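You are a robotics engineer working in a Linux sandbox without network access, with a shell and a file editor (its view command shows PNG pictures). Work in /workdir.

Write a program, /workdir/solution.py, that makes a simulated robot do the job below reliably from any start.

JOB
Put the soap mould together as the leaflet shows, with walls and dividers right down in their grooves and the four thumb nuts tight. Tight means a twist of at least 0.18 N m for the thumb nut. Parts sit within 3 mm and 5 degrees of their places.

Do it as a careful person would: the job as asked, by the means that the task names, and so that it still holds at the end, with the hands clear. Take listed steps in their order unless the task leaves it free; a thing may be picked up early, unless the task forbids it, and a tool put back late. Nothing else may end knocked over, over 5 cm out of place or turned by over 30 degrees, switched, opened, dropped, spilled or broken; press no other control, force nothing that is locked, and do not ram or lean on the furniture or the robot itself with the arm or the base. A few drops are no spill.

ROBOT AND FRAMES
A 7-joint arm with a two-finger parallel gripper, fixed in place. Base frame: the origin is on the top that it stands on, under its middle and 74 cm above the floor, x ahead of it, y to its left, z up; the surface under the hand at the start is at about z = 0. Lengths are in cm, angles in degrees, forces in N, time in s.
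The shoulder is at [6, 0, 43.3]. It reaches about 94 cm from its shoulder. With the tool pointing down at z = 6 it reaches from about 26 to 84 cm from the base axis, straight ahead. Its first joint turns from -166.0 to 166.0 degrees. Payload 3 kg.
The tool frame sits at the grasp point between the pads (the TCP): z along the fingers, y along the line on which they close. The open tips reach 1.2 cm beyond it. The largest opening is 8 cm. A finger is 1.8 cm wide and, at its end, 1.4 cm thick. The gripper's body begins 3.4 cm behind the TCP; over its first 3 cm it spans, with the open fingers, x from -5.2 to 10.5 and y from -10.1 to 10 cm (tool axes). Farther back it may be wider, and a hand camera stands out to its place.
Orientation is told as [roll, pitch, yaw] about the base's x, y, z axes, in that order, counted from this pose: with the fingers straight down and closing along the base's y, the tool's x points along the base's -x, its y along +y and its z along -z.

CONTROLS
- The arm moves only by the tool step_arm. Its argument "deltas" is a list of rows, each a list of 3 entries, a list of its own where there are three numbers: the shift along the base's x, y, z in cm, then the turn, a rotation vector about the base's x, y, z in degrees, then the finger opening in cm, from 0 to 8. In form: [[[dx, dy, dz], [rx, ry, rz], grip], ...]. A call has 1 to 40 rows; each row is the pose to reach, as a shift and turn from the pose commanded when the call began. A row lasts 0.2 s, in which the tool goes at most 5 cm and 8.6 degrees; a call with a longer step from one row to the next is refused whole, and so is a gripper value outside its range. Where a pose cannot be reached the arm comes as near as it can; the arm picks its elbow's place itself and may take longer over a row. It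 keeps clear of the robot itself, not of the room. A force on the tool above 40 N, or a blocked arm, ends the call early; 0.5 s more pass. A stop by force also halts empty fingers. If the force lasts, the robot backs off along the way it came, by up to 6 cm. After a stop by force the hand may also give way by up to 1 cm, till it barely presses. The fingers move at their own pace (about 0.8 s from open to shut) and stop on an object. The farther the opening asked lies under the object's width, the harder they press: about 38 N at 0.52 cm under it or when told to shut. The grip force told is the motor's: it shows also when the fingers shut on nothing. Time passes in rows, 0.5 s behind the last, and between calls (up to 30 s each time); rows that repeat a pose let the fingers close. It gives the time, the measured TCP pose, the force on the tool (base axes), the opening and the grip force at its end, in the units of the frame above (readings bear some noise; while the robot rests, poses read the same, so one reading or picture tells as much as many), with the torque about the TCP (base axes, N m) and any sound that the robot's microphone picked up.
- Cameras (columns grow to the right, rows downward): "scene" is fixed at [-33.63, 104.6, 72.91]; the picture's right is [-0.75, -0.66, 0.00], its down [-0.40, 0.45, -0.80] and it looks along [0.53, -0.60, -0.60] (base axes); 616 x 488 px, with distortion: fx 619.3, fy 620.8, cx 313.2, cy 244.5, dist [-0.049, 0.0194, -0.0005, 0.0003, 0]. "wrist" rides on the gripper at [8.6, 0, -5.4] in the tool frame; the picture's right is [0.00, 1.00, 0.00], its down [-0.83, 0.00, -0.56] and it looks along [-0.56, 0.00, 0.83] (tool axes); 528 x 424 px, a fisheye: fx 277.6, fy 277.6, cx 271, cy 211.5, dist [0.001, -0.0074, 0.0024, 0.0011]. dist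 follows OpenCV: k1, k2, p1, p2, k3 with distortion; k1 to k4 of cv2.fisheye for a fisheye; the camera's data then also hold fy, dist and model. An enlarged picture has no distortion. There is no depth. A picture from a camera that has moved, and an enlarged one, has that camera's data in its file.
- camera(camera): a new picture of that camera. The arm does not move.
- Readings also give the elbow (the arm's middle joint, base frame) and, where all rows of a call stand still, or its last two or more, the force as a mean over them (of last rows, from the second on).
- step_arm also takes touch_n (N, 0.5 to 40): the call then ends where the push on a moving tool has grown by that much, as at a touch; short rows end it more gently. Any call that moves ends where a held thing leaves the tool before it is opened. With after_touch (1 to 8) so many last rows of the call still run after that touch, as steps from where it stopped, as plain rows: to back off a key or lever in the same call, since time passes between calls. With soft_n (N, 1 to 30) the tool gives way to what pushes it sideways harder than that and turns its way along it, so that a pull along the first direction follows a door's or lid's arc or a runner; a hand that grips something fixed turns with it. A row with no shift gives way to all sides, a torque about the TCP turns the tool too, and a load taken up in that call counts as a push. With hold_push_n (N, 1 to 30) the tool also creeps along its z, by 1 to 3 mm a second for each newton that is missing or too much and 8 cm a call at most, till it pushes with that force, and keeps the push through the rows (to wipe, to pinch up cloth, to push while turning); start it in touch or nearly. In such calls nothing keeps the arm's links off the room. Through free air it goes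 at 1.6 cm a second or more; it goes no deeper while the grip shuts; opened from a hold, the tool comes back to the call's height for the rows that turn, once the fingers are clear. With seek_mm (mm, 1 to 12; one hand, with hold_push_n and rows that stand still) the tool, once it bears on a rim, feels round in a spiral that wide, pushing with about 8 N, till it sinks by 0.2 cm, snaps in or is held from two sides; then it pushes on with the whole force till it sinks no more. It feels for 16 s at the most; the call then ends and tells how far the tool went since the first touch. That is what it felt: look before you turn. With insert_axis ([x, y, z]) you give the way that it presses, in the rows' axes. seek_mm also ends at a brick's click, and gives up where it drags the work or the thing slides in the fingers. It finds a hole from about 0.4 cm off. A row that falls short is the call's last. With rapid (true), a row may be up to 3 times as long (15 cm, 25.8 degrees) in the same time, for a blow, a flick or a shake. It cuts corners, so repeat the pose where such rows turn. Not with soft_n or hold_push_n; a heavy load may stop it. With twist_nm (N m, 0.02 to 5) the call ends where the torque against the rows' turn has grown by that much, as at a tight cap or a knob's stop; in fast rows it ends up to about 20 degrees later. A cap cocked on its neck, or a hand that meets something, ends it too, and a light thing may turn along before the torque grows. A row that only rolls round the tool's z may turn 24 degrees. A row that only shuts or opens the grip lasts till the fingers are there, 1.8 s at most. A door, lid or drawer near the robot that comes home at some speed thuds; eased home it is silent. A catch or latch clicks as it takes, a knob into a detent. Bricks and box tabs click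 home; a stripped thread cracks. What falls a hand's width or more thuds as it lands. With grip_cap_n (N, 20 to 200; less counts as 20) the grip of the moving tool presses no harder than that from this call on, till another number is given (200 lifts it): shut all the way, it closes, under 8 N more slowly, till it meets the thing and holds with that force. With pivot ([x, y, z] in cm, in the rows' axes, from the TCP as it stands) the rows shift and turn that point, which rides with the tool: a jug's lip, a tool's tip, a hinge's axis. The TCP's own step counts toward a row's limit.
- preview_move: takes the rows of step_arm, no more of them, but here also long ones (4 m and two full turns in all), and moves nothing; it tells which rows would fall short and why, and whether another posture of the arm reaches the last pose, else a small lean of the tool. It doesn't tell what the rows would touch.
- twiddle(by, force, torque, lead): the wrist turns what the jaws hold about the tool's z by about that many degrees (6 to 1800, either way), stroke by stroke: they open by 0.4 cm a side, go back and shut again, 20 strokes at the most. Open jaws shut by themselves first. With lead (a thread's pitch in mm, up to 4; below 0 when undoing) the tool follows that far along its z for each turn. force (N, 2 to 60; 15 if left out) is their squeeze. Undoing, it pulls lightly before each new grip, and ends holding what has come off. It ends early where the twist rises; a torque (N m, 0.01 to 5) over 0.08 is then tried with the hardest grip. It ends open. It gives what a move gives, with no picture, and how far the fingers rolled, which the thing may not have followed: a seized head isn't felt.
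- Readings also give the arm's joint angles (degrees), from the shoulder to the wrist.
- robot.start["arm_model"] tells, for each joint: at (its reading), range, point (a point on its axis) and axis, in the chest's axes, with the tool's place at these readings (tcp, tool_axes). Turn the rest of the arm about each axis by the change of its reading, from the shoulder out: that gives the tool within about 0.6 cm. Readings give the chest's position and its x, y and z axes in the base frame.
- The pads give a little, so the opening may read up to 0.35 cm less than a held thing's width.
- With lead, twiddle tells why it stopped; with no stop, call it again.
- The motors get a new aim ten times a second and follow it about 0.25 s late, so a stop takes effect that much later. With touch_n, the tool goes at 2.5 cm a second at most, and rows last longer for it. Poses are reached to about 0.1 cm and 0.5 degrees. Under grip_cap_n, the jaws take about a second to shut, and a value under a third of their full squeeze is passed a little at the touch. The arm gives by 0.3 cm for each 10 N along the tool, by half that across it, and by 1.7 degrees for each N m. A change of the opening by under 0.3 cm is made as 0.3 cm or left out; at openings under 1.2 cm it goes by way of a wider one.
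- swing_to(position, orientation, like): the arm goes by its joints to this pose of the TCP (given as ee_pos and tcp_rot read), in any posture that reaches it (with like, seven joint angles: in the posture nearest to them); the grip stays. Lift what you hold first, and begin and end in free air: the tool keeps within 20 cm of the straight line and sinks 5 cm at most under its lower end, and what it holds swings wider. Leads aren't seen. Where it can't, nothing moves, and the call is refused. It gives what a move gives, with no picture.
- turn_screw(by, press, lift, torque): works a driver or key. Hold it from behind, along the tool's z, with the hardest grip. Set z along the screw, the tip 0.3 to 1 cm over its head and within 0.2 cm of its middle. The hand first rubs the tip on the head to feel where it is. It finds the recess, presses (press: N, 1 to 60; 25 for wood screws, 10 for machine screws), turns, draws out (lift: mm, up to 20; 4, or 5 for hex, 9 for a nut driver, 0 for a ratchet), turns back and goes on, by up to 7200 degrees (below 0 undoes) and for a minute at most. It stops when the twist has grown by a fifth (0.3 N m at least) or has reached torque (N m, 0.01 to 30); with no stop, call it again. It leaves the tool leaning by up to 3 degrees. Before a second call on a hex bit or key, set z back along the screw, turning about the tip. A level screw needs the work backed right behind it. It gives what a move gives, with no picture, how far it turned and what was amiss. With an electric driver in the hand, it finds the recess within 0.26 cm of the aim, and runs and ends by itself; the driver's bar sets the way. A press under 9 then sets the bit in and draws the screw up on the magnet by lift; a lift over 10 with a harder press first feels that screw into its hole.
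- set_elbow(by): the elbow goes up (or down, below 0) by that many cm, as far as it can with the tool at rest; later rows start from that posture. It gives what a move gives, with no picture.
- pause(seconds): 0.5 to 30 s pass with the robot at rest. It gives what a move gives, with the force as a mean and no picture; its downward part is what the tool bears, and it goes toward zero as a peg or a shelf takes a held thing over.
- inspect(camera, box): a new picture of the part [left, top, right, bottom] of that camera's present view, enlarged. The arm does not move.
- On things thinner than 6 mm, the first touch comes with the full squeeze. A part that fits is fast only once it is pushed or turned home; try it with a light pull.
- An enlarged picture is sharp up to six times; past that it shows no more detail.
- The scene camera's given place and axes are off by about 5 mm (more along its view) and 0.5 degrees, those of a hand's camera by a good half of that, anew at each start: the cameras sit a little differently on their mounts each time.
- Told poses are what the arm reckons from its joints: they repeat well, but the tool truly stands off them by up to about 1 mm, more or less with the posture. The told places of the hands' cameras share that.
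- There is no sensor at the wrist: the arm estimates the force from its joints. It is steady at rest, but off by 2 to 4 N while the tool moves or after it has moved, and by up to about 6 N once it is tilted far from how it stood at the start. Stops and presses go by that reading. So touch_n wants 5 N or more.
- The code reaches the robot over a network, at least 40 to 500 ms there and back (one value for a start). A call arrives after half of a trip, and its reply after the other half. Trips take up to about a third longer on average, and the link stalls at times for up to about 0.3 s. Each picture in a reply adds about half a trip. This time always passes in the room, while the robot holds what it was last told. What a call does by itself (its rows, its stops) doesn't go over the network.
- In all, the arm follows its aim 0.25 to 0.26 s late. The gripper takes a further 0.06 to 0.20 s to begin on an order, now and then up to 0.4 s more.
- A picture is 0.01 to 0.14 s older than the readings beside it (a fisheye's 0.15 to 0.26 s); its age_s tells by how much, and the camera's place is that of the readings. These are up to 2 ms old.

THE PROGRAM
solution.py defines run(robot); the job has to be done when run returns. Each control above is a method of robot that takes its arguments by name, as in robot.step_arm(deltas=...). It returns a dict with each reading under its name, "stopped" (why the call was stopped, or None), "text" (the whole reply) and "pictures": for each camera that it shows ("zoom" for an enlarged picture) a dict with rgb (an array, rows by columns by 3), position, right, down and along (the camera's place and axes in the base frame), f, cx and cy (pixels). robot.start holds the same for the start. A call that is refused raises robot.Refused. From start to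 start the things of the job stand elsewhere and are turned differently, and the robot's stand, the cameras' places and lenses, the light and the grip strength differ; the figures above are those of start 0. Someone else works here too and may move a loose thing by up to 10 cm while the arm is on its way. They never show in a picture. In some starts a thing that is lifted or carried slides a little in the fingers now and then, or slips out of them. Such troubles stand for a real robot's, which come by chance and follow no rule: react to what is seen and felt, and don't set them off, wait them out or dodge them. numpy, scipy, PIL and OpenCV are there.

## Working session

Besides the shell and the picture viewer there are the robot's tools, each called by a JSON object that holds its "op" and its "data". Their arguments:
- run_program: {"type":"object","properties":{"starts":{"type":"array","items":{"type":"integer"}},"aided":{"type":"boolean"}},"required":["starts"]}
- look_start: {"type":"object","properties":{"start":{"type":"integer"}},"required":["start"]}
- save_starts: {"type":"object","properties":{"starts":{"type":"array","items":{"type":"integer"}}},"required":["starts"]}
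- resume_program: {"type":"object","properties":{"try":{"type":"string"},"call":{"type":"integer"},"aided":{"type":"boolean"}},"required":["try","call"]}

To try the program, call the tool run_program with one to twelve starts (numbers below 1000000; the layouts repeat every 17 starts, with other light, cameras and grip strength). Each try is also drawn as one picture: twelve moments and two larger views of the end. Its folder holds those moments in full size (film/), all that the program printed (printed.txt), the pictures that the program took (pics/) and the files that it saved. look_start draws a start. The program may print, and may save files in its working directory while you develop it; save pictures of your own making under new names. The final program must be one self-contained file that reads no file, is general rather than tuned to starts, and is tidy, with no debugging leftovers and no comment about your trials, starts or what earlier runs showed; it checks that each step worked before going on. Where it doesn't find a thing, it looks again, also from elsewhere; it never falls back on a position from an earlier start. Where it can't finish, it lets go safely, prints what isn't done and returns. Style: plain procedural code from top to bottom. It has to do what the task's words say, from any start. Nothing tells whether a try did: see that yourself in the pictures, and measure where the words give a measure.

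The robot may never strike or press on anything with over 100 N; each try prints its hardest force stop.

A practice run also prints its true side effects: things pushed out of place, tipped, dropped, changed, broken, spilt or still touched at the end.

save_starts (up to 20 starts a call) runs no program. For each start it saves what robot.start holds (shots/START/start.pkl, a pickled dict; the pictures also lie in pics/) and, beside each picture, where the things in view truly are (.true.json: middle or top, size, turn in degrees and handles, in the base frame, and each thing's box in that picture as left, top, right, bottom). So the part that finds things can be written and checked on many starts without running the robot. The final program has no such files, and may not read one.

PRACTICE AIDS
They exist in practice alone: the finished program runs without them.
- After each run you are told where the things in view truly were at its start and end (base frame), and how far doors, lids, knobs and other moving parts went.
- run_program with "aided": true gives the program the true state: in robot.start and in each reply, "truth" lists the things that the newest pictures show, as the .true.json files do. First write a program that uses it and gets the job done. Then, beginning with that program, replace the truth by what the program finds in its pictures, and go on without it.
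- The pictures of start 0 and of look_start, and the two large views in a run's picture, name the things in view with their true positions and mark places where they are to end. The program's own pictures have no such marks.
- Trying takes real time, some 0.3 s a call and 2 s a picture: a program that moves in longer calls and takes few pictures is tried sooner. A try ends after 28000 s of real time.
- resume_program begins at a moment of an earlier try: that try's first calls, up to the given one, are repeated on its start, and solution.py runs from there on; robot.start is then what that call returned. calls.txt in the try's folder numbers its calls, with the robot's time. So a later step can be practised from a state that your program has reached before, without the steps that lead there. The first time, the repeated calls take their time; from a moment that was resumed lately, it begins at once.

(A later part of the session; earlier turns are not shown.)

```bash
cd /workdir; cat src/30_cam.py src/40_see.py
```

```text
# ---------------------------------------------------------------- cameras

def camera_view(picture):
    """A picture with its camera's pose as told."""
    axes = np.array([picture["right"], picture["down"], picture["along"]], float).T
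    told = pose(picture["position"], Rotation.from_matrix(axes).as_matrix())
    return Record(rgb=np.asarray(picture["rgb"], np.float32), told=told, pose=told,
                  focal=np.array([picture["f"], picture.get("fy", picture["f"])]),
                  centre=np.array([picture["cx"], picture["cy"]]),
                  model=picture.get("model"), dist=picture.get("dist"), hand=[])


def wrist_view(picture):
    """A wrist picture with the calibrated camera pose, the tool's pose and the hand's boxes."""
    view = camera_view(picture)
    S.mounts.append(inv(measured()) @ view.told)
    mount = np.median(S.mounts, axis=0)
    mount = pose(mount[:3, 3], Rotation.from_matrix(mount[:3, :3]).as_matrix())
    view.pose, view.tool = view.told @ S.lens_error, view.told @ inv(mount)
    width = S.reading["gripper_width"]
    view.hand = [box(view.tool, np.array(low) - 0.15, np.array(high) + 0.15)
                 for low, high in finger_boxes(width) + HAND_BOXES[:1]]
    return view


def look():
    S.robot.pause(seconds=0.5)
    return wrist_view(S.robot.camera(camera="wrist")["pictures"]["wrist"])


def look_closely(point, radius):
    """An enlarged picture of what lies within a radius of a point."""
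    view = look()
    half = max(44.0, view.focal[0] * radius / np.linalg.norm(point - view.pose[:3, 3]))
    middle = np.clip(project(view, point), half + 1, np.array(view.rgb.shape[1::-1]) - half - 1)
    try:
        reply = S.robot.inspect(camera="wrist", box=[*(middle - half).tolist(), *(middle + half).tolist()])
    except S.robot.Refused:
        return view
    close = wrist_view(reply["pictures"]["zoom"])
    close.rgb = cv2.resize(close.rgb, None, fx=0.5, fy=0.5, interpolation=cv2.INTER_AREA)
    close.focal, close.centre = close.focal / 2, close.centre / 2 - 0.25
    return close


def go_to_lookout(point, height, yaw=None, lead=0.4, unlike=None):
    """Takes the camera so high over a point and so many heights short of it, or as nearly so as it can.

    It looks toward the given yaw if there is one, and not from the same side as the view named unlike.
    """
    options = []
    start = heading(S.aim[:, 1]) - 90 if yaw is None else yaw
    for spin, share, more in itertools.product(range(-180, 180, 15), (1, 0.8, 0.65), (0, 0.2, -0.2, -0.4, 0.45)):
        lens = point + height * share * (UP - max(lead + more, 0.0) * level_way(start + spin))
        tool = hand_down(lens, start + spin) @ pose(-LENS)
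        outward = tool[:2, 3] - SHOULDER
        reach = np.linalg.norm(outward)
        for wanted in {np.clip(reach, 27, 78), np.clip(reach, 33, 72)}:
            shift = np.array([*(outward * (wanted / reach - 1)), max(0.0, TRAVEL_Z - tool[2, 3])])
            cost = abs(spin) / (150 if yaw is None else 60) + 4 * (1 - share) + 7 * abs(more) + np.linalg.norm(shift)
            if unlike is not None and unit(lens + shift - point) @ unit(unlike.pose[:3, 3] - point) > 0.87:
                cost += 6
            options.append((cost, shifted(tool, shift)))
    tools = (tool for _, tool in sorted(options, key=lambda option: option[0]))
    for tool in itertools.islice((tool for tool in tools if clearance(tool, 8.0) > 2.5 and reachable(tool)), 0, 30, 10):
        try:
            return travel(tool)
        except Trouble:
            continue
    raise Trouble("there is no place to look from")


def project(view, points):
    """Pixel places of points in the base frame."""
    local = (np.asarray(points, float) - view.pose[:3, 3]) @ view.pose[:3, :3]
    if view.model == "fisheye":
        radius = np.hypot(local[..., 0], local[..., 1]) + 1e-9
        angle = np.arctan2(radius, local[..., 2])
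        bent = angle * np.polyval([*view.dist[::-1], 1.0], np.minimum(angle, 1.4) ** 2)
        flat = local[..., :2] * (bent / radius)[..., None]
    else:
        flat = local[..., :2] / np.maximum(local[..., 2:], 1e-3)
        if view.dist is not None:
            square = np.minimum((flat ** 2).sum(-1, keepdims=True), 3.0)
            flat = flat * np.polyval([view.dist[4], view.dist[1], view.dist[0], 1.0], square)
    return flat * view.focal + view.centre


def in_picture(view, pixels, margin=3):
    rows, columns = view.rgb.shape[:2]
    inside = ((pixels > margin) & (pixels < np.array([columns, rows]) - 1 - margin)).all(-1)
    if view.model == "fisheye":
        inside &= np.linalg.norm(pixels - view.centre, axis=-1) < 1.08 * view.focal[0]
    return inside


def hidden(view, points, boxes):
    """Which points lie behind one of the boxes."""
    result = np.zeros(points.shape[:-1], bool)
    for into, half in boxes:
        start = apply(into, view.pose[:3, 3])
        way = apply(into, points) - start + 1e-9
        first, second = (-half - start) / way, (half - start) / way
        enter, leave = np.minimum(first, second).max(-1), np.maximum(first, second).min(-1)
        result |= (enter < leave) & (enter < 1) & (leave > 0)
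    return result


def colours(view, pixels):
    pixels = pixels.astype(np.float32)
    return cv2.remap(view.rgb, pixels[..., 0], pixels[..., 1], cv2.INTER_LINEAR, borderMode=cv2.BORDER_REPLICATE)


# ---------------------------------------------------------------- fitting a part's edges to pictures

def prism_edges(corners, top, bottom, gap, closed=True):
    """Points on a prism's edges, as rows of place, direction and the two faces' normals."""
    corners = np.c_[corners, np.zeros(len(corners))]
    sides = list(zip(corners, np.roll(corners, -1, 0)))[:None if closed else -1]
    normals = [np.cross(unit(b - a), UP) for a, b in sides]
    rows = []
    for index, (a, b) in enumerate(sides):
        length = np.linalg.norm(b - a)
        count = int(np.ceil(length / gap)) if length > 3.5 or length < 0.35 else max(3, int(2 * length / gap))
        for share in (np.arange(count) + 1) / (count + 1):
            rows.append([a + (b - a) * share + top * UP, unit(b - a), UP, normals[index]])
            if bottom is not None:
                rows.append([a + (b - a) * share + bottom * UP, unit(b - a), -UP, normals[index]])
        if bottom is not None:
            for height in np.linspace(top, bottom, int((top - bottom) / gap) + 4)[1:-1]:
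                rows.append([a + height * UP, UP, normals[index - 1], normals[index]])
    return np.array(rows)


def ring(radius, count=24, middle=0.0):
    angles = np.arange(count) * 2 * np.pi / count
    return np.c_[middle + radius * np.cos(angles), radius * np.sin(angles)]


def edges_of(kind):
    """A kind's edge points, and which of them show even where both of their faces are in view."""
    if not hasattr(kind, "edges"):
        x, y, height = kind.size[0] / 2, kind.size[1] / 2, kind.size[2]
        pale = kind is BASE or kind.stuff == "wood"
        if kind is NUT:
            rows = prism_edges(ring(KNOB_RADIUS), 0, -KNOB_HEIGHT, 0.4)
        else:
            rows = prism_edges([(-x, -y), (x, -y), (x, y), (-x, y)], 0, None if pale else -height, 0.45)
        marks = [np.zeros((0, 4, 3))]
        for place, width, depth in kind.notches:
            on_rim = (rows[:, 0, 2] == 0) & (rows[:, 0, 1] > y - depth - 0.01)
            rows = rows[~(on_rim & (abs(rows[:, 0, 0] - place) < width / 2 + 0.1))]
            a, b = place + width / 2, place - width / 2
            notch = prism_edges([(a, y), (a, y - depth), (b, y - depth), (b, y)], 0, None, 0.3, False)
            marks.append(notch[notch[:, 0, 1] > 0.01 - y])
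        marks += [prism_edges(ring(radius, 10, place)[::-1], 0, None, 0.4) for place, radius in kind.holes]
        kind.edges = np.concatenate([rows] + marks)
        kind.marks = np.arange(len(kind.edges)) >= len(rows)
        kind.plain = kind.marks | pale
    return kind.edges, kind.plain


def visible_edges(view, kind, frame, blockers):
    """The edge points that a view shows, as rows of place, direction and outward direction."""
    rows, plain = edges_of(kind)
    toward = apply(inv(frame), view.pose[:3, 3]) - rows[:, 0]
    first, second = (rows[:, 2] * toward).sum(1) > 0, (rows[:, 3] * toward).sum(1) > 0
    rows = np.stack([rows[:, 0], rows[:, 1], np.where(first[:, None], rows[:, 3], rows[:, 2])], 1)
    rows = rows[np.where(plain, first, first != second)]
    places = apply(frame, rows[:, 0] + 0.1 * rows[:, 2]) + 0.12 * UP
    return rows[in_picture(view, project(view, places), 5) & ~hidden(view, places, view.hand + blockers)]


def contrast(view, kind, frames, blockers=(), step=0.16):
    """For each of several poses, how well the part's stuff lies inside its outline and not outside."""
    rows = visible_edges(view, kind, frames[len(frames) // 2], list(blockers))[::2]
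    if len(rows) < 5:
        return np.zeros(len(frames))
    frames = np.array(frames)
    inner, outer = [colours(view, project(view, (rows[:, 0] + sign * step * rows[:, 2]) @
                                          frames[:, :3, :3].transpose(0, 2, 1) + frames[:, None, :3, 3]))
                    for sign in (-1, 1)]
    rise = (inner - outer) @ LIKENESS[kind.stuff] / (inner.mean(-1) + outer.mean(-1) + 20)
    return np.clip(rise / 0.1, -0.5, 1).mean(1)


def find_edges(view, kind, frame, rows, reach):
    """Looks across each edge point for the edge; gives its pixel, the normal and whether it was found."""
    places = apply(frame, rows[:, 0])
    pixels = project(view, places)
    along = unit(project(view, apply(frame, rows[:, 0] + 0.02 * rows[:, 1])) - pixels)
    normal = along[:, ::-1] * [1, -1]
    normal *= np.sign(((project(view, apply(frame, rows[:, 0] + 0.02 * rows[:, 2])) - pixels) * normal).sum(1))[:, None]
    scale = view.focal[0] / np.linalg.norm(places - view.pose[:3, 3], axis=1)
    widths = np.clip(reach * scale, 2.0, 25.0)[:, None]
    steps = np.arange(-np.ceil(widths.max()) - 3, np.ceil(widths.max()) + 3.1, 0.5)
    strip = sum(colours(view, (pixels + side * along)[:, None] + steps[:, None] * normal[:, None])
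                for side in (-1.3, 0, 1.3)) / 3
    slope = ndimage.gaussian_filter1d(strip, 2.0, axis=1, order=1)
    falling = ndimage.gaussian_filter1d(strip @ LIKENESS[kind.stuff], 2.6, axis=1, order=1) < 0
    strength = np.linalg.norm(slope, axis=2)
    relative = strength / (ndimage.gaussian_filter1d(strip.mean(2), 4.0, axis=1) + 15)
    peak = (strength >= ndimage.maximum_filter1d(strength, 5, axis=1)) & falling & (relative > 0.014)
    merit = peak * (abs(steps) <= widths) * np.sqrt(np.minimum(relative, 0.12)) * np.exp(-(steps / widths) ** 2)
    best, each = np.clip(merit.argmax(1), 1, len(steps) - 2), np.arange(len(rows))
    before, at, after = (strength[each, best + k] for k in (-1, 0, 1))
    offset = steps[best] + 0.25 * np.clip((before - after) / (before - 2 * at + after - 1e-9), -1, 1)
    return pixels + offset[:, None] * normal, normal, merit.max(1) > 0, scale


def misfit(view, frame, rows, sighting):
    pixels, normal, found, _ = sighting
    return ((project(view, apply(frame, rows[:, 0])) - pixels) * normal).sum(1) * found


def fit(views, kind, guess, leeway, blockers=(), reaches=(0.5, 0.25, 0.12, 0.1)):
    """Fits a part's pose to its edges; gives the pose and the share of edge points that agree.

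    The leeway tells how far the guess may be off along and about the part's own axes.
    """
    leeway, change, agree = np.array(leeway, float), np.zeros(6), []
    for reach in reaches:
        frame = nudged(guess, change * leeway)
        shown = [(view, visible_edges(view, kind, frame, list(blockers))) for view in views]
        seen = [(view, rows, find_edges(view, kind, frame, rows, reach)) for view, rows in shown if len(rows) > 3]
        if not seen:
            return guess, 0.0
        slack = np.concatenate([np.maximum(0.5, 0.2 * reach * sighting[3]) for _, _, sighting in seen])

        def errors(trial):
            off = np.concatenate([misfit(view, nudged(guess, trial * leeway), rows, sighting)
                                  for view, rows, sighting in seen]) / slack
            return np.r_[np.sign(off) * np.sqrt(np.log1p(off ** 2)), 1.5 * trial]

        change = least_squares(errors, change, method="lm", max_nfev=70).x
        agree = [sighting[2] & (abs(misfit(view, nudged(guess, change * leeway), rows, sighting))
                                < 0.7 + 0.03 * sighting[3]) for view, rows, sighting in seen]
    agree = np.concatenate(agree)
    return nudged(guess, change * leeway), agree.sum() / max(len(agree), 20)


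def settle(views, kind, guess, spans, blockers=()):
    """The pose of most contrast on a grid of changes about a guess; spans are (reach, step) for each axis."""
    grids = [np.arange(-reach, reach + 1e-6, step) for reach, step in spans]
    frames = [nudged(guess, np.array(change)) for change in itertools.product(*grids)]
    return frames[int(np.argmax(sum(contrast(view, kind, frames, blockers) for view in views)))]


# ---------------------------------------------------------------- finding things anywhere in a picture

def plan_view(view, middle, radius, grain, blockers=()):
    """The picture laid out on the level plane through a point, and where it shows that plane."""
    steps = np.arange(-radius, radius + 1e-6, grain)
    points = np.stack([*np.meshgrid(steps, steps), np.zeros((len(steps),) * 2)], -1) + middle
    pixels = project(view, points)
    valid = in_picture(view, pixels)
    coarse = hidden(view, points[::3, ::3], view.hand + list(blockers))
    valid &= ~np.repeat(np.repeat(coarse, 3, 0), 3, 1)[:len(steps), :len(steps)]
    return colours(view, pixels), valid, points


def aim_point(view, height):
    """The middle of what a camera sees well of a level plane."""
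    ahead, drop = view.pose[:3, 2], view.pose[2, 3] - height
    reach = drop * ahead[:2] / max(-ahead[2], 0.3) * (0.5 if view.model == "fisheye" else 1.0)
    return np.array([*(view.pose[:2, 3] + reach), height])


def strips(view, kind, top, blockers=()):
    """Level poses at which a strip of the kind's length, width and stuff stands out, the best first."""
    middle, grain = aim_point(view, top), 0.4 if kind is BASE else 0.2
    flat, valid, _ = plan_view(view, middle, 160 * grain, grain, blockers)
    layers = np.dstack([flat @ LIKENESS[kind.stuff].astype(np.float32), flat.mean(2), valid]).astype(np.float32)
    size, centre = len(layers), (len(layers) - 1) / 2
    length, width = (int(round(side / grain)) | 1 for side in kind.size[:2])
    aside = int(round((kind.size[1] / 2 + (0.9 if kind.size[1] > 3 else 0.4)) / grain))
    beyond, found = length // 2 + 7, []
    for angle in np.arange(0, 180, 2.0 if kind.size[1] < 3 else 4.0):
        spin = cv2.getRotationMatrix2D((centre, centre), angle, 1)
        turned = cv2.blur(cv2.warpAffine(layers, spin, (size, size)), (3, 1))
        inside = cv2.blur(turned, (1, max(1, width - 2)))
        flanks = np.maximum(np.roll(turned[..., 0], aside, 0), np.roll(turned[..., 0], -aside, 0))
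        shown = np.roll(turned[..., 2], aside, 0) * np.roll(turned[..., 2], -aside, 0) > 0.9
        ridge = np.clip((inside[..., 0] - flanks) / (0.14 * inside[..., 1] + 2), 0, 1)
        ridge *= shown & (inside[..., 0] > LEAST[kind.stuff] * inside[..., 1])
        more = cv2.blur(np.where(shown, ridge, np.float32(0.4)), (9, 1))
        score = cv2.blur(ridge, (length, 1)) - 0.4 * (np.roll(more, beyond, 1) + np.roll(more, -beyond, 1))
        for _ in range(3):
            row, column = np.unravel_index(score.argmax(), score.shape)
            if score[row, column] < 0.5:
                break
            place = (cv2.invertAffineTransform(spin) @ [column, row, 1] - centre) * grain
            found.append((float(score[row, column]), level(middle + [*place, 0], angle)))
            score[max(0, row - width - 4):row + width + 4, max(0, column - length):column + length] = 0
    best = []
    for score, frame in sorted(found, key=lambda item: -item[0]):
        if not any(overlap(kind, frame, kind, other) for _, other in best):
            best.append((score, frame))
    return best[:3]


def overlap(kind, frame, other_kind, other_frame):
    """Whether two parts, seen from above, lie for a good part in the same place."""
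    spine = np.outer(np.linspace(-0.5, 0.5, 9), [kind.size[0] - 1, 0, 0])
    local = apply(inv(other_frame) @ frame, spine)
    return (abs(local[:, :2]) < np.array(other_kind.size[:2]) / 2 + 0.8).all(1).mean() > 0.3


def dark_spots(view, top, blockers):
    """Places where a black thing of a nut's size stands out, each with a score."""
    flat, valid, points = plan_view(view, aim_point(view, top), 32.0, 0.2, blockers)
    shade = np.log(cv2.GaussianBlur(flat, (0, 0), 1.0)[..., 0] + 10)
    inside = cv2.GaussianBlur(shade, (0, 0), 2.5)
    around = np.sort([np.roll(shade, offset.astype(int), (0, 1)) for offset in np.round(ring(10.5, 16))], 0)
    tint = cv2.GaussianBlur(flat[..., 0] - flat[..., 2], (0, 0), 2.0)
    score = (around[3:10].mean(0) - inside) * (abs(tint) < 11) * ndimage.binary_erosion(valid, iterations=8)
    peaks = (score > 0.3) & (score == ndimage.maximum_filter(score, 19))
    return list(zip(score[peaks], points[peaks]))


def calibrate(views, guess):
    """Fits the wrist camera's mounting error and the base's pose to views of the base from several sides."""
    leeway, change = np.array([0.4, 0.4, 0.4, 0.5, 0.5, 0.5, 2, 2, 3]), np.zeros(9)

    def place(trial):
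        S.lens_error = nudged(pose(), (trial * leeway)[:6])
        for view in views:
            view.pose = view.told @ S.lens_error
        return guess @ level([*(trial * leeway)[6:8], 0], trial[8] * leeway[8])

    def errors(trial):
        frame = place(trial)
        off = np.concatenate([misfit(view, frame, rows, sighting) for view, rows, sighting in seen]) / slack
        return np.r_[np.sign(off) * np.sqrt(np.log1p(off ** 2)), trial]

    for reach in (1.5, 0.8, 0.3, 0.15, 0.12):
        frame, slack = place(change), max(0.4, 3 * reach)
        shown = [(view, visible_edges(view, BASE, frame, obstacles())) for view in views]
        seen = [(view, rows, find_edges(view, BASE, frame, rows, reach)) for view, rows in shown if len(rows) > 3]
        change = least_squares(errors, change, method="lm", max_nfev=100).x
    return fit(views, BASE, place(change), ON_FLAT, obstacles(), (0.12,))
```

```bash
cd /workdir; cat src/50_find.py
```

```text
# ---------------------------------------------------------------- the work place

def ground(points):
    """The height of the table, the board or the base under points."""
    local = apply(inv(S.base), points)[..., :2]
    on_board = ((local > BOARD[0][:2]) & (local < BOARD[1][:2])).all(-1)
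    return np.where((abs(local) < (13.5, 8.8)).all(-1), BASE_TOP, np.where(on_board, BOARD_TOP, 0.0))


def set_base(frame):
    """Notes the base's pose, and boxes round the stand, the leaflet, the board and what is fixed on it."""
    S.base, low = frame, BOARD[1][2]
    S.screens = [box(pose(), *STAND), box(frame @ pose([0, 14.5, -BASE_TOP], turn([-27, 0, 0])), (-24, 0, 0), (24, 3, 30))]
    S.fixtures = S.screens + S.racks + [box(frame, *BOARD), box(frame, (-13.5, -8.8, low), (13.5, 8.8, 0))]
    for u, v in itertools.product((-1, 1), repeat=2):
        S.fixtures.append(box(frame @ pose([12.4 * u, 7.7 * v, low]), (-2.3, -2.3, 0), (2.3, 2.3, 1.2)))
        S.fixtures.append(box(frame @ pose([STUD_U * u, STUD_V * v, 0]), (-0.3, -0.3, 0), (0.3, 0.3, STUD_HEIGHT)))


def bases_in(view):
    """Poses at which a view shows something like the base, each with its quality, the best first."""
    found = []
    for score, frame in strips(view, BASE, BASE_TOP):
        _, quality = fit([view], BASE, frame, (1, 1, 0.5, 0.3, 0.3, 3), reaches=(1.2, 0.6, 0.3))
        if frame[:2, 1] @ (frame[:2, 3] - SHOULDER) < 0:
            frame = frame @ level((0, 0, 0), 180)
        found.append((score * quality, frame))
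    return sorted(found, key=lambda item: -item[0])


def spot_base():
    """Looks round till something like the base proves to be it from above; gives its rough pose and the views."""
    move(shifted(S.aim, UP * max(0.0, LOOKOUT_Z - S.aim[2, 3])))
    bearing = heading(S.aim[:2, 3] - SHOULDER)
    for spin in (0, -40, 40, -80, 80, -120, 120):
        if spin and abs(bearing + spin) < 150:
            swing(hand_down([*(SHOULDER + 44 * level_way(bearing + spin)[:2]), LOOKOUT_Z], bearing + spin))
        views = [look()]
        guesses = bases_in(views[0]) + bases_in(camera_view(S.robot.camera(camera="scene")["pictures"]["scene"]))
        for quality, guess in sorted(guesses, key=lambda item: -item[0])[:3]:
            if quality > 0.35 and 25 < np.linalg.norm(guess[:2, 3] - SHOULDER) < 70:
                go_to_lookout(guess[:3, 3], LOOKOUT_Z, heading(guess[:, 1]), 0.4)
                views.append(look())
                for better, frame in bases_in(views[-1])[:1]:
                    trace("base", quality, guess, better, frame)
                    if better > 0.7:
                        return frame, views
    raise Trouble("the mould's base is nowhere to be seen")


def survey():
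    """Finds the base, tells its front from its back, calibrates the wrist camera on it and notes the parts."""
    frame, views = spot_base()
    go_to_lookout(frame[:3, 3], LOOKOUT_Z + 3, heading(frame[:, 0]) + 180, 0.15)
    views.append(look())
    rims = apply(frame, [[(u, v, BOARD[1][2]) for u in range(-12, 13)] for v in (-16.5, 16.5)])
    colour = np.median(colours(views[-1], project(views[-1], rims)), axis=1)
    paleness = colour[:, 2] / (colour[:, 0] + 1)
    if paleness[0] > paleness[1] + 0.15:
        frame = frame @ level((0, 0, 0), 180)
    set_base(frame)
    for spin in (270, 180):
        go_to_lookout(frame[:3, 3], 26.0, heading(frame[:, 0]) + spin, 0.33)
        views.append(look())
    for point in apply(frame, SEARCH_PLACES[:4]):
        go_to_lookout(point, 26.0)
        views.append(look())
    frame = settle(views, BASE, frame, [(2.0, 0.4), (1.2, 0.4), (0, 1), (0, 1), (0, 1), (4, 2)])
    frame, quality = calibrate(views, frame)
    trace("calibrated", frame, quality, S.lens_error, np.median(S.mounts, axis=0)[:3, 3])
    if quality < 0.8:
        raise Trouble("the mould's base cannot be measured")
    set_base(frame)
    note_parts(views[-7:], KIT)
    search(KIT, SEARCH_PLACES[4:])
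    note_racks()


def remeasure_mould(view, leeway, blockers=()):
    """Brings the poses of the base and of the fitted walls, dividers and bars up to date."""
    flat = (leeway, leeway, 0.003, 0.01, 0.01, 4 * leeway)
    reaches = (2 * leeway + 0.1, 0.15, 0.1)
    frame, quality = fit([view], BASE, S.base, flat, part_boxes(S.fitted + S.loose, 0.05) + list(blockers), reaches)
    if quality > 0.5:
        for part in S.fitted:
            part.pose = frame @ inv(S.base) @ part.pose
        set_base(frame)
    for part in S.fitted:
        if part.kind is not NUT:
            others = part_boxes([other for other in S.fitted if other is not part]) + list(blockers)
            frame, quality = fit([view], part.kind, part.pose, np.minimum(flat, (0.1, 0.1, 1, 1, 1, 0.4)), others, reaches)
            if quality > 0.5:
                part.pose = frame


def look_at_mould():
    go_to_lookout(apply(S.base, [0, 0, 4.5]), 18.0, heading(S.base[:, 1]), 0.52)
    view = look()
    remeasure_mould(view, 0.2)
    return view


# ---------------------------------------------------------------- the loose parts

def of_kind(parts, kind):
    return [part for part in parts if part.kind is kind]


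def missing(kind):
    return kind.count - len(of_kind(S.loose + S.fitted, kind))


def forget(part):
    S.loose = [other for other in S.loose if other is not part]


def within_work(point):
    u, v, _ = apply(inv(S.base), point)
    return abs(u) < 57 and -38 < v < 22 and not any(np.linalg.norm(point[:2] - spot) < 1.5 for spot in S.false_spots)


def sightings(views, kind):
    """Where the views show a part of this kind that is not yet known, the likeliest first."""
    known = S.loose + S.fitted
    found = []
    if kind in (BAR, NUT):
        masks = S.screens + part_boxes(known, 0.8) + [box(S.base, (-14.2, -9.5, -2), (14.2, 9.5, 0))]
    else:
        masks = S.screens + part_boxes(S.fitted, 0.3)
    for view in views:
        if kind is NUT:
            for score, point in dark_spots(view, 2.4, masks):
                ray = point - view.pose[:3, 3]
                found.append((score, pose(point + ray * (ground(point) + 1.7 - point[2]) / ray[2] + 0.7 * UP), view))
            continue
        for score, frame in strips(view, kind, BOARD_TOP + kind.size[2] - 0.2 * (kind is BAR), masks):
            leeway = (0.7, 0.5, 0.6, 8, 4, 2) if kind is BAR else (0.5, 0.3, 0.4, 0.01, 0.01, 2)
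            better, quality = fit([view], kind, frame, leeway)
            if score > 0.7 and (kind is BAR or quality > 0.55):
                found.append((score + 0.5 * quality, frame if kind is BAR else better, view))
    found = [item for item in found if within_work(item[1][:3, 3])]
    if kind is NUT:
        found = [(sum(other for other, near, _ in found if apart(frame, near) < 1.5) + score, frame, view)
                 for score, frame, view in found]
        found = [item for item in found if item[0] > 1.3]
    return [(frame, view) for _, frame, view in sorted(found, key=lambda item: -item[0])]


def note_parts(views, kinds):
    for kind in kinds:
        for frame, view in sightings(views, kind) if missing(kind) else []:
            if missing(kind) and not any(overlap(kind, frame, part.kind, part.pose) for part in S.loose + S.fitted):
                S.loose.append(Record(kind=kind, pose=frame, put_off=False))
                if kind in (SIDE, END):
                    S.loose[-1].pose = by_grooves(view, kind, frame)


def search(kinds, places):
    """Looks at one place after another, given from the base, till no part of these kinds is missing."""
    for point in apply(S.base, places):
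        if not any(missing(kind) for kind in kinds):
            return
        try:
            go_to_lookout(point, 26.0)
        except Trouble:
            continue
        note_parts([look()], kinds)


def note_racks():
    """The thin parts stand between pairs of low blocks on the board."""
    for part, sign in itertools.product(S.loose, (-1, 1)):
        if part.kind.name in RACK_PLACES:
            half = np.array([0.95, part.kind.size[1] / 2 + 0.95, 1.4])
            S.racks.append(box(part.pose @ pose([sign * RACK_PLACES[part.kind.name], 0, -part.kind.size[2]]), -half, half))
    set_base(S.base)


def by_grooves(view, kind, frame):
    """A wall's pose, shifted along it and turned end for end so that its grooves lie where they show."""
    spots = np.array([(place + along * width, kind.size[1] / 2 - share * depth, 0) for place, width, depth in kind.notches
                      for along in (-0.3, 0, 0.3) for share in (0.4, 0.6)])
    shifts = np.outer(np.arange(-1.2, 1.21, 0.05), [1, 0, 0])
    places = apply(frame, np.array([spots, spots * [1, -1, 1]])[:, None] + shifts[:, None])
    pixels = project(view, places)
    shown = (in_picture(view, pixels) & ~hidden(view, places, view.hand)).all(0)
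    tint = np.log(np.maximum(np.array([colours(view, side) for side in pixels]) @ LIKENESS[kind.stuff], 0) + 10)
    lead = ((tint[1] - tint[0]) * shown).sum(1)
    lead -= np.median(lead) * (kind is END)
    best = abs(lead).argmax()
    return frame @ level(shifts[best] * (lead[best] != 0), 180 * (lead[best] < 0))


def measure_standing(part, again):
    """Measures a wall or divider from above, looking along it: from the handier end, or else from the other."""
    kind, yaw = part.kind, heading(part.pose[:, 0])
    frame = level([*part.pose[:2, 3], ground(part.pose[:3, 3]) + kind.size[2]], yaw)
    tools = sorted((hand_down([*frame[:2, 3], TRAVEL_Z], yaw + spin) for spin in (0, 180)), key=posture_change)
    go_to_lookout(frame[:3, 3], 15.5, heading(tools[again][:, 1]) - 90, 0.6)
    view = look()
    frame = settle([view], kind, frame, [(0.9, 0.3), (0.9, 0.15), (0, 1), (0, 1), (0, 1), (3, 1.5)])
    frame, quality = fit([view], kind, frame, (0.6, 0.2, 0.02, 0.01, 0.05, 1.5))
    if kind in (SIDE, END):
        frame = by_grooves(view, kind, frame)
    return fit([view], kind, frame, (0.15, 0.1, 0.02, 0.01, 0.05, 1.0), reaches=(0.2, 0.12, 0.1))


def resting(frame, bias):
    """The pose in which a bar at this place and yaw would rest if its weight bore so far off its middle."""
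    frame = level([*apply(frame, [0, 0, -BAR.size[2]])[:2], 0], heading(frame[:, 0]))
    under = box_points((-BAR.size[0] / 2, -BAR.size[1] / 2, 0), (BAR.size[0] / 2, BAR.size[1] / 2, 0), 0.2)
    height, along, across = linprog([1, *(bias @ frame[:3, :2])], -np.c_[np.ones(len(under)), under[:, :2]],
                                    -ground(apply(frame, under)), bounds=(None, None)).x
    lean = np.degrees(np.arcsin(np.clip([across, -along, 0], -0.8, 0.8)))
    return nudged(frame, (0, 0, height, *lean)) @ pose([0, 0, BAR.size[2]])


def bar_pose(views, guess, blockers):
    """The pose of a bar near a guess: one in which it can rest, unless another fits the views clearly better."""
    guess = settle(views, BAR, guess, [(2.4, 0.4), (1.2, 0.3), (0.8, 0.8), (0, 1), (0, 1), (4, 2)], blockers)
    results = []
    for bias in (0, -0.8, 0.8):
        frame = guess
        for leeway in ((0.6, 0.5, 0.2, 3, 1, 2), (0.3, 0.3, 0.04, 1, 0.4, 1)):
            frame, quality = fit(views, BAR, resting(frame, bias * S.base[:3, 0]), leeway, blockers)
        results.append((quality + 0.12, frame, quality))
    for roll, pitch in ((0, 0), (0, 7), (0, -7), (20, 0), (-20, 0)):
        frame, quality = fit(views, BAR, nudged(guess, (0, 0, 0, roll, pitch, 0)), (0.6, 0.5, 0.6, 8, 4, 2), blockers)
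        results.append((quality, frame, quality))
    return max(results, key=lambda result: result[0])[1:]


def measure_bar(part, again):
    """Measures a bar, which may lie tilted on the board's edge, from two sides."""
    middle, views = np.array([*part.pose[:2, 3], 2.0]), []
    for _ in range(2):
        go_to_lookout(middle, 21.0, None, 0.45 - 0.25 * again, views[0] if views else None)
        views.append(look())
    blockers = S.screens + part_boxes([other for other in S.loose + S.fitted if other is not part])
    return bar_pose(views, level(middle, heading(part.pose[:, 0])), blockers)


def hull_mask(pixels, shape):
    mask = np.zeros(shape, np.uint8)
    cv2.fillConvexPoly(mask, cv2.convexHull(np.round(pixels * 16).astype(np.int32)), 255, cv2.LINE_AA, 4)
    return mask.astype(np.float32) / 255


def nut_rims():
    return [np.array([(*corner, -height) for corner in ring(radius) for height in heights]) for radius, heights in
            ((KNOB_RADIUS, (0, KNOB_HEIGHT)), (COLLAR_RADIUS, (KNOB_HEIGHT, NUT.size[2])))]


def edge_field(image, full):
    """Two layers that hold each edge's strength, up to a limit, and twice its direction."""
    down, across = (ndimage.gaussian_filter(image, (0.9, 0.9, 0), order) for order in ((1, 0, 0), (0, 1, 0)))
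    field = np.dstack([(across ** 2 - down ** 2).sum(2), 2 * (across * down).sum(2)])
    return (field / (np.linalg.norm(field, axis=2, keepdims=True) + full ** 2)).astype(np.float32)


def nut_likeness(view, frames, middle):
    """For each way a nut may rest, a map of how well it fits the view at each level shift from a point."""
    grain, size, span = 0.06, 76, 34
    flat, valid, _ = plan_view(view, middle, size * grain, grain)
    red, green, blue = np.moveaxis(cv2.GaussianBlur(flat, (0, 0), 1.0), 2, 0)
    shade = np.log(red + 6)
    limit = (np.percentile(shade[38:-38, 38:-38], 8) + np.percentile(shade, 55)) / 2
    black = np.maximum((limit - shade) / 0.2, (blue - green) / (green + 20) / 0.04)
    brass = ((red - blue) / (red + 12) - 0.3) / 0.12
    stuffs = (np.clip(np.dstack([black, brass]), -1, 1) * valid[..., None]).astype(np.float32)
    layers = np.dstack([stuffs, edge_field(np.log(flat + 8), 0.12) * valid[..., None]])
    lens, maps = view.pose[:3, 3], []
    for frame in frames:
        masks = []
        for rim in nut_rims():
            points = apply(frame, rim)
            points = lens + (points - lens) * ((middle[2] - lens[2]) / (points[:, 2:] - lens[2]))
            masks.append(hull_mask((points - middle)[:, :2] / grain + size - span, (2 * (size - span) + 1,) * 2))
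        knob, collar = masks
        if apply(inv(frame), lens)[2] < -KNOB_HEIGHT:
            knob = knob * (1 - collar)
        else:
            collar = collar * (1 - knob)
        outline = edge_field(np.dstack([knob, collar]), 0.2)
        template = np.dstack([knob, 0.4 * collar, 3 * outline])
        maps.append(cv2.matchTemplate(layers, template, cv2.TM_CCORR) - 0.8 * abs(outline).sum())
    return np.array(maps) * grain ** 2, (np.arange(2 * span + 1) - span) * grain


def nut_pose(views, middle):
    """The pose in which a nut near a point best fits the views, and how well it does."""
    floors = np.unique(ground(middle + np.c_[ring(1.8, 8), np.zeros(8)]))
    rests = [(0, 0), (180, 0)] + list(itertools.product((70, 90), range(0, 360, 15)))
    frames = []
    for floor, (lean, yaw) in itertools.product(floors, rests):
        frame = level((0, 0, 0), yaw) @ pose(axes=turn([0, lean, 0])) @ pose([0, 0, KNOB_HEIGHT / 2])
        frames.append(shifted(frame, [*middle[:2], floor - apply(frame, np.vstack(nut_rims()))[:, 2].min()]))
    results = [nut_likeness(view, frames, np.array([*middle[:2], floors.mean() + 1.3])) for view in views]
    total, shifts = sum(maps for maps, _ in results) / len(views), results[0][1]
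    index, row, column = np.unravel_index(total.argmax(), total.shape)
    return shifted(frames[index], [shifts[column], shifts[row], 0]), total.max() / 5.5


def measure_nut(part, again):
    """Measures a nut from two sides: where it is, and whether it stands, lies or is upside down."""
    middle, views = np.array([*apply(part.pose, [0, 0, -KNOB_HEIGHT / 2])[:2], 2.0]), []
    for lead in (0.5, 0.15):
        go_to_lookout(middle, 20.0, None, lead + 0.2 * again, views[0] if views else None)
        views.append(look_closely(middle, 5.0))
    frame, quality = nut_pose(views, middle)
    if tilt(frame) < 1:
        frame, _ = fit(views, NUT, frame, (0.1, 0.1, 0.02, 1, 1, 0.01), reaches=(0.15, 0.1))
    return frame, quality


def locate(kind):
    """A loose part of this kind, freshly measured from close by."""
    near = np.zeros(3)
    for _ in range(8):
        if not of_kind(S.loose, kind):
            search([kind], [near] + sorted(SEARCH_PLACES, key=lambda place: np.linalg.norm(place - near)))
        if not of_kind(S.loose, kind):
            S.false_spots = []
            continue
        part = of_kind(S.loose, kind)[0]
        measure = measure_nut if kind is NUT else measure_bar if kind is BAR else measure_standing
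        forget(part)
        for again in (False, True):
            frame, quality = measure(part, again)
            trace("located", kind.name, frame, quality)
            if quality < (0.3 if kind is BAR else 0.45):
                break
            part.pose = frame
            if quality > (0.55 if kind is BAR else 0.7):
                S.loose = [other for other in S.loose if other.kind is not kind or apart(other.pose, frame) > 1.5] + [part]
                return part
        near = apply(inv(S.base), part.pose[:3, 3]) * [1, 1, 0]
        S.false_spots.append(part.pose[:2, 3])
    raise Trouble(f"no {kind.name} is to be found")
```

```bash
cd /workdir; cat src/60_handle.py
```

```text
# ---------------------------------------------------------------- choosing how to take a part

def just_over(tool):
    """The tool drawn a little upward, square to its closing line."""
    return shifted(tool, 1.5 * unit(UP - tool[:3, 1] * tool[2, 1]))


def way_in(tool, opening, skip=None):
    """The poses by which the hand comes down to a low pose, or None if they are not all free."""
    if not reachable(tool):
        return None
    low = just_over(tool)
    before = low @ pose([0, 0, -2.5])
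    top = overhead(before)
    if top is None or not reachable(before):
        return None
    way = line(top, before, 2.0) + line(before, low, 1.3)
    return [top, before, low] if all(clearance(step, opening, skip) > 0.2 for step in way) else None


def straight_holds(part):
    """Ways to take a wall, divider or bar across its width, the handiest first.

    Each is the tool's pose, the opening and whether the part can be fitted in that hold. A bar may be
    taken askew, so that the shutting fingers swing it into line.
    """
    kind, (length, width, height) = part.kind, part.kind.size
    rolls, skews = ((0, -5, 5, -10, 10, -14, 14, -20, 20), (0, -12, 12, -20, 20, -28, 28, -36, 36)) if kind is BAR else ((0,), (0,))
    options = itertools.product((0, -0.3, 0.3, -0.6, 0.6, -0.9, 0.9), (0, -12, 12, -25, 25, 38), rolls, skews, (0, 180))
    options = [(3 * abs(share) + abs(pitch) / 15 + abs(roll) / 3 + abs(skew) / 9, share, pitch, roll, skew, side)
               for share, pitch, roll, skew, side in options if not (roll and skew) and (pitch or not skew)]
    corners = [[(x, y, TIP) for x in (-0.6, 0.6)] for y in (-width / 2, width / 2)]
    for _, share, pitch, roll, skew, side in sorted(options):
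        hold = level((0, 0, 0), side) @ level((share * (length / 2 - 1) - kind.offset, 0, 0), skew)
        hold = hold @ pose(axes=DOWN @ turn([roll, 0, 0]) @ turn([0, pitch, 0]))
        opening = width + 1.1 + abs(skew) / 18
        bites = -apply(hold, corners)[..., 2].min(1)
        depths = np.arange(kind.depth + TIP, min(0.3 * height, 1.2), -0.08)
        tools = [part.pose @ shifted(hold, UP * (bites.min() - bite)) for bite in depths]
        if clearance(tools[-1], opening) <= 0.08 or not reachable(tools[0]):
            continue
        for bite, tool in zip(depths, tools):
            if clearance(tool, opening) > 0.08:
                swung = apply(tool @ squared(inv(tool) @ part.pose), part_points(kind) * [1, 1, 0.6])
                if not skew or gaps(swung, obstacles(part)).min() > 0.1:
                    yield tool, opening, abs(roll) + abs(skew) == 0 and abs(share) < 0.5 and abs(pitch) < 20 and bite > 0.7
                break


def nut_holds(nut):
    """Ways to take a nut by its knob, those that best let it be stood upright first."""
    axis, middle = nut.pose[:3, 2], apply(nut.pose, [0, 0, -KNOB_HEIGHT / 2])
    standing, opening = abs(axis[2]) > 0.8, NUT.size[1] + 1.0
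    if standing:
        yaws = [(heading(S.base[:, 0]) + spin, 0.3 * abs(np.sin(np.radians(spin)))) for spin in range(0, 360, 15)]
    else:
        yaws = [(heading(axis) + side + spin, abs(spin) / 5) for side in (0, 180) for spin in range(-40, 41, 8)]
    spots = sorted((4 * lift ** 2 + 3 * abs(aside), lift, aside) for lift in (0, 0.3, 0.55, 0.8, 1.1)[:5 if standing else 3]
                   for aside in (0, -0.3, 0.3))
    for leans in ((0,), range(-32, 51, 8)) if axis[2] > 0.8 else (range(-32, 51, 8),):
        options = []
        for (yaw, cost), lean in itertools.product(yaws, leans):
            tool = leaning(middle, yaw, lean)
            needed = upright_lean(tool[:3, :3].T @ axis)
            cost += abs(needed - np.clip(needed, -30, 46)) / 7 + (abs(lean) + abs(needed)) / 30 + (lean / 50) ** 4
            if clearance(shifted(tool, UP * spots[-1][1]), opening, nut) < -0.3:
                continue
            for more, lift, aside in spots:
                moved = shifted(tool, UP * lift + aside * level_way(yaw))
                if clearance(moved, opening, nut) > 0.1:
                    options.append((cost + more, moved, lean == 0 and axis[2] > 0.9 and lift < 1))
                    break
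        for _, tool, ready in sorted(options, key=lambda option: option[0]):
            if reachable(tool):
                yield tool, opening, ready


def leaning(place, yaw, lean):
    """The tool leaning about its closing line; a lean above zero lifts its camera."""
    return hand_down(place, yaw) @ pose(axes=turn([0, lean, 0]))


def upright_lean(axis):
    """The lean at which an axis, given in the tool frame, points up."""
    return np.degrees(np.arctan2(axis[0], -axis[2]))


def squared(in_hand):
    """A part's pose in the hand once the pads have centred it and turned it square to them."""
    up = unit(in_hand[:3, 2] * [1, 0, 1])
    side = np.array([0, np.sign(in_hand[1, 1]) or 1.0, 0])
    return pose(axes=np.array([np.cross(side, up), side, up]).T) @ pose(inv(in_hand)[:3, 3] * [-1, 0, -1])


def free_seats(kind):
    """Where a part of this kind may still go, from the measured base and the grooves that take it."""
    height = kind.size[2]
    if kind is SIDE:
        seats = [level((0, v * STUD_V, height), 90 + 90 * v) for v in (1, -1)]
    elif kind is END:
        seats = [level((9.6 * u, 0, height), 90 * u) for u in (1, -1)]
    elif kind is BAR:
        seats = [level((STUD_U * u, 0, SIDE.size[2] + height), yaw) for u in (1, -1) for yaw in (90, -90)]
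    elif kind is NUT:
        seats = [pose((STUD_U * u, STUD_V * v, STUD_HEIGHT - kind.entry + height))
                 for u, v in ((1, 1), (-1, -1), (1, -1), (-1, 1))]
    else:
        seats = [level((0, 0, height), yaw + 90 * (kind is SHORT)) for yaw in (0, 180)]
    seats = [S.base @ seat for seat in seats]
    seats = [seat for seat in seats if all(apart(seat, part.pose) > 2 for part in of_kind(S.fitted, kind))]
    return [in_grooves(kind, seat) for seat in seats] if kind in (END, LONG, SHORT) else seats


def in_grooves(kind, seat):
    grooves = np.array([apply(part.pose, [place, part.kind.size[1] / 2 - depth, 0])
                        for part in S.fitted if part.kind.stuff == "wood" for place, _, depth in part.kind.notches])
    a, b = (grooves[np.linalg.norm(grooves - apply(seat, [end * kind.size[0] / 2, 0, 0]), axis=1).argmin()] for end in (-1, 1))
    middle = (a + b) / 2
    if kind is SHORT:
        middle += (of_kind(S.fitted, LONG)[0].pose[:3, 3] - middle) / 3
    return level([*middle[:2], seat[2, 3]], heading(b - a))


def usable_seat(part, in_hand):
    """The nearest free seat that the hand can bring a part to, or None."""
    for seat in sorted(free_seats(part.kind), key=lambda seat: apart(seat, part.pose)):
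        tool = seat @ inv(in_hand)
        above = shifted(tool, UP * (part.kind.entry + 2.5))
        if clearance(tool, part.kind.size[1] + 1.0, part) > 0 and reachable(tool) and reachable(above):
            return seat
    return None


def plan_grasp(part):
    """A grasp that lets the part be fitted, or else one to lay it down better, or None."""
    stopgap, tried = None, 0
    for tool, opening, ready in nut_holds(part) if part.kind is NUT else straight_holds(part):
        tried += stopgap is not None
        if tried > 12:
            break
        if not ready and stopgap is not None:
            continue
        ready = ready and (part.kind is NUT or usable_seat(part, inv(tool) @ part.pose) is not None)
        grasp = Record(hold=inv(part.pose) @ tool, opening=opening, ready=ready, way=way_in(tool, opening, part))
        if grasp.way is not None and ready:
            return grasp
        if grasp.way is not None and stopgap is None:
            stopgap = grasp
    return stopgap


# ---------------------------------------------------------------- taking, holding and laying down

def go_down(way, opening):
    """Sets the fingers and follows a way in as far as its last stretch."""
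    rise()
    if S.held is None:
        set_fingers(opening)
    travel(way[0])
    S.way_out = way[::-1]
    if not move(way[1]):
        raise Trouble("the way down is blocked")


def pick(part, grasp):
    """Takes a part and lifts it to travelling height."""
    kind = part.kind
    go_down(grasp.way, grasp.opening)
    confirm_place(part)
    tool = part.pose @ grasp.hold
    run_rows(line(S.aim, just_over(tool), 0.5) + line(just_over(tool), tool, 0.3), touch_n=7)
    if np.linalg.norm(S.aim[:3, 3] - tool[:3, 3]) > 0.3:
        raise Trouble(f"the fingers met something on the way to the {kind.name}")
    grip(part, part.pose)
    rise()


def grip(part, frame):
    """Shuts the fingers on a part that lies at this pose, and notes how it sits in them."""
    kind, opening = part.kind, S.opening
    width = set_fingers(0.0) + 0.1 * (kind is NUT)
    if not max(0.12, kind.size[1] - 0.4) < width < kind.size[1] + 0.4:
        set_fingers(opening)
        raise Trouble(f"the fingers did not get the {kind.name}")
    view = look()
    if kind is NUT:
        part.in_hand = squared(inv(view.tool) @ frame @ pose([0, 0, -KNOB_HEIGHT / 2])) @ pose([0, 0, KNOB_HEIGHT / 2])
    else:
        part.in_hand = squared(inv(view.tool) @ frame)
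        frame, quality = fit([view], kind, view.tool @ part.in_hand, (0.04, 0.05, 0.02, 0.01, 0.1, 0.05), reaches=(0.15, 0.1))
        trace("gripped", inv(part.in_hand) @ inv(view.tool) @ frame, quality, width)
        if quality > 0.5:
            part.in_hand = inv(view.tool) @ frame
    part.lean, S.held = upright_lean(part.in_hand[:3, 2]), part
    forget(part)


def confirm_place(part):
    """A last look from just above a part, which someone may have moved."""
    view = look()
    frame, quality = fit([view], part.kind, part.pose, (0.1, 0.1, 0.03, 0.3, 0.3, 0.5), reaches=(0.25, 0.12))
    trace("confirm", inv(part.pose) @ frame, quality)
    if quality < (0.15 if part.kind is NUT else 0.3):
        raise Trouble(f"the {part.kind.name} is not where it was")
    if quality > 0.6:
        part.pose = frame


def check_hold(part, allowed=3.5):
    """Looks at the part in the hand; notes if it has slid, or turned by more than is allowed, and tells so."""
    view, kind, results = look(), part.kind, []
    for drop, pitch in itertools.product((0, 0.7, 1.4, 2.1) if kind is not BAR else (0, 0.5), (0, -5, 5, -12, 12)):
        guess = view.tool @ pose([0, 0, drop], turn([0, pitch, 0])) @ part.in_hand
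        frame, quality = fit([view], kind, guess, (0.15, 0.02, 0.5, 0.01, 3, 0.05), reaches=(0.3, 0.12, 0.06))
        results.append((quality + 0.08 * (not results), inv(view.tool) @ frame))
    quality, in_hand = max(results, key=lambda result: result[0])
    change = inv(part.in_hand) @ in_hand
    slid = quality > 0.5 and (abs(change[2, 3]) > 0.25 or tilt(change) > allowed)
    trace("held", change, quality, slid)
    if slid:
        part.in_hand = in_hand
    return view, slid


def free_spots(kind):
    """Level poses for a part on free stretches of the board or the table, the nearest and roomiest first."""
    things = [(into, half) for into, half in obstacles() if (half[:2] < 30).all()]
    corner = np.array([kind.size[0] / 2 + 1, kind.size[1] / 2 + 1, 0])
    outline, spots = box_points(-corner, corner, 1.5), []
    yaws = (0,) if kind is NUT else (0, 90, 45, -45)
    for u, v, yaw in itertools.product(range(-37, 38, 2), np.arange(-28.5, 10, 1.5), yaws):
        frame = S.base @ level((u, v, 0), yaw)
        reach, foot = np.linalg.norm(frame[:2, 3] - SHOULDER), apply(frame, outline)
        if 33 < reach < 68 and np.ptp(ground(foot)) == 0:
            floor = ground(foot[0])
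            room = min(3.0, box_gaps(foot + UP * (floor + 0.8 - BASE_TOP), things).min())
            if room > 0.4:
                cost = apart(frame, S.aim) / 12 - room + abs(reach - 48) / 8 + max(0, v) / 3 + (floor < BOARD_TOP)
                spots.append((cost, shifted(frame, UP * (floor + kind.size[2] - BASE_TOP))))
    return [frame for _, frame in sorted(spots, key=lambda spot: spot[0])]


def resting_tools(part):
    """Tool poses that would put the held part down on a free spot, a nut as nearly upright as it can."""
    spots = free_spots(part.kind)
    if part.kind is not NUT:
        for spot, side in itertools.product(spots, (0, 180)):
            yield spot @ level((0, 0, 0), side) @ inv(part.in_hand)
        return
    needed, rims = upright_lean(part.in_hand[:3, 2]), apply(part.in_hand, np.vstack(nut_rims()))
    for share in (1, 0.9, 0.8, 0.5, 0):
        for spot, spin in itertools.product(spots[:150:6], range(0, 360, 30)):
            tool = leaning([*spot[:2, 3], 0], heading(S.aim[:, 1]) - 90 + spin, share * np.clip(needed, -33, 50))
            nut = tool @ part.in_hand
            regrasps = [leaning(spot[:3, 3], heading(nut[:, 2]) + side, lean) for side, lean in ((0, 45), (180, -32))]
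            if tilt(nut) < 12 or not share or any(clearance(hand, 3.6) > 0.3 and reachable(hand) for hand in regrasps):
                yield shifted(tool, UP * (ground(spot[:3, 3]) - apply(tool, rims)[:, 2].min()))


def lower_to_rest(part):
    """Brings the held part down on a free spot."""
    opening = part.kind.size[1] + 1.0
    for tool in resting_tools(part):
        for lift in (0, 0.25, 0.5):
            way = clearance(shifted(tool, UP * lift), opening) > 0.02 and way_in(shifted(tool, UP * lift), opening)
            if way:
                go_down(way, opening)
                run_rows(line(S.aim, way[2], 0.5) + line(way[2], shifted(tool, UP * (lift or -0.4)), 0.15), touch_n=6)
                return
    raise Trouble(f"there is no room to put the {part.kind.name} down")


def release(part, gap=1.0):
    S.held = None
    set_fingers(min(8.0, max(part.kind.size[1], S.reading["gripper_width"]) + gap))


def lay_down(part):
    lower_to_rest(part)
    trace("laid", part.pose)
    release(part)
    S.loose.insert(0, part)
    rise()


def grip_afresh(part):
    """Stands a part that has slid on the board, and takes it again at the proper depth without leaving it."""
    kind = part.kind
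    lower_to_rest(part)
    part.pose = level([*part.pose[:2, 3], ground(part.pose[:3, 3]) + kind.size[2]], heading(part.pose[:, 0]))
    release(part, 0.4)
    S.loose.insert(0, part)
    move(hand_down(part.pose[:3, 3], heading(S.aim[:, 1]) - 90) @ pose([kind.offset, 0, kind.depth]), stride=0.4, touch_n=7)
    S.way_out, view = [], look()
    guess = settle([view], kind, part.pose, [(0.8, 0.1), (0.2, 0.1)] + [(0, 1)] * 4)
    grip(part, fit([view], kind, guess, (0.3, 0.15, 0.02, 1, 0.1, 1), reaches=(0.3, 0.1))[0])
    rise()


def drag(part):
    """Draws a part that cannot be gripped to where there is more room, with the shut fingertips on its top."""
    kind, shifts = part.kind, []
    points, boxes = apply(part.pose, part_points(kind)) + 0.3 * UP, obstacles(part)
    room = min(0.2, gaps(points, boxes).min() - 0.05)
    for yaw in range(0, 360, 15):
        free = itertools.takewhile(lambda far: gaps(points + far * level_way(yaw), boxes).min() > room, range(1, 8))
        shifts += [far * level_way(yaw) for far in free][1:]

    def awkwardness(shift):
        place = part.pose[:3, 3] + shift
        hand = hand_down(place + 0.6 * UP, heading(part.pose[:, 0]))
        room = min(0.3, clearance(hand, kind.size[1] + 3.0, part), box_gaps(points + shift + 0.5 * UP, boxes).min())
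        return max(0.0, abs(np.linalg.norm(place[:2] - SHOULDER) - 52) - 18) - 8 * room + abs(np.linalg.norm(shift) - 4) / 4

    tops = apply(part.pose, [(x, 0, 0) for x in (0, -3, 3, -6, 6)])
    if kind is NUT:
        tops = [[*apply(part.pose, [0, 0, -KNOB_HEIGHT / 2])[:2], apply(part.pose, nut_rims()[0])[:, 2].max()]]
    for shift, lean, top, yaw in itertools.product(sorted(shifts, key=awkwardness)[:4], (0, 20, 38), tops, range(0, 360, 20)):
        tool = leaning(top, yaw, lean) @ pose([0.8 * (lean > 0), 0, -TIP])
        if all(clearance(end, 0.0, part) > 0.3 and reachable(end) for end in (tool, shifted(tool, shift))):
            way = way_in(tool, 0.0, part)
            if way is not None:
                trace("drag", tool, shift)
                go_down(way, 0.0)
                if not move(shifted(tool, -0.8 * UP), stride=0.15, touch_n=5):
                    move(shifted(S.aim, shift - 0.1 * UP), stride=0.4)
                    part.pose, S.way_out = shifted(part.pose, shift), []
                rise()
                return
    raise Trouble(f"the {kind.name} cannot be reached")
```

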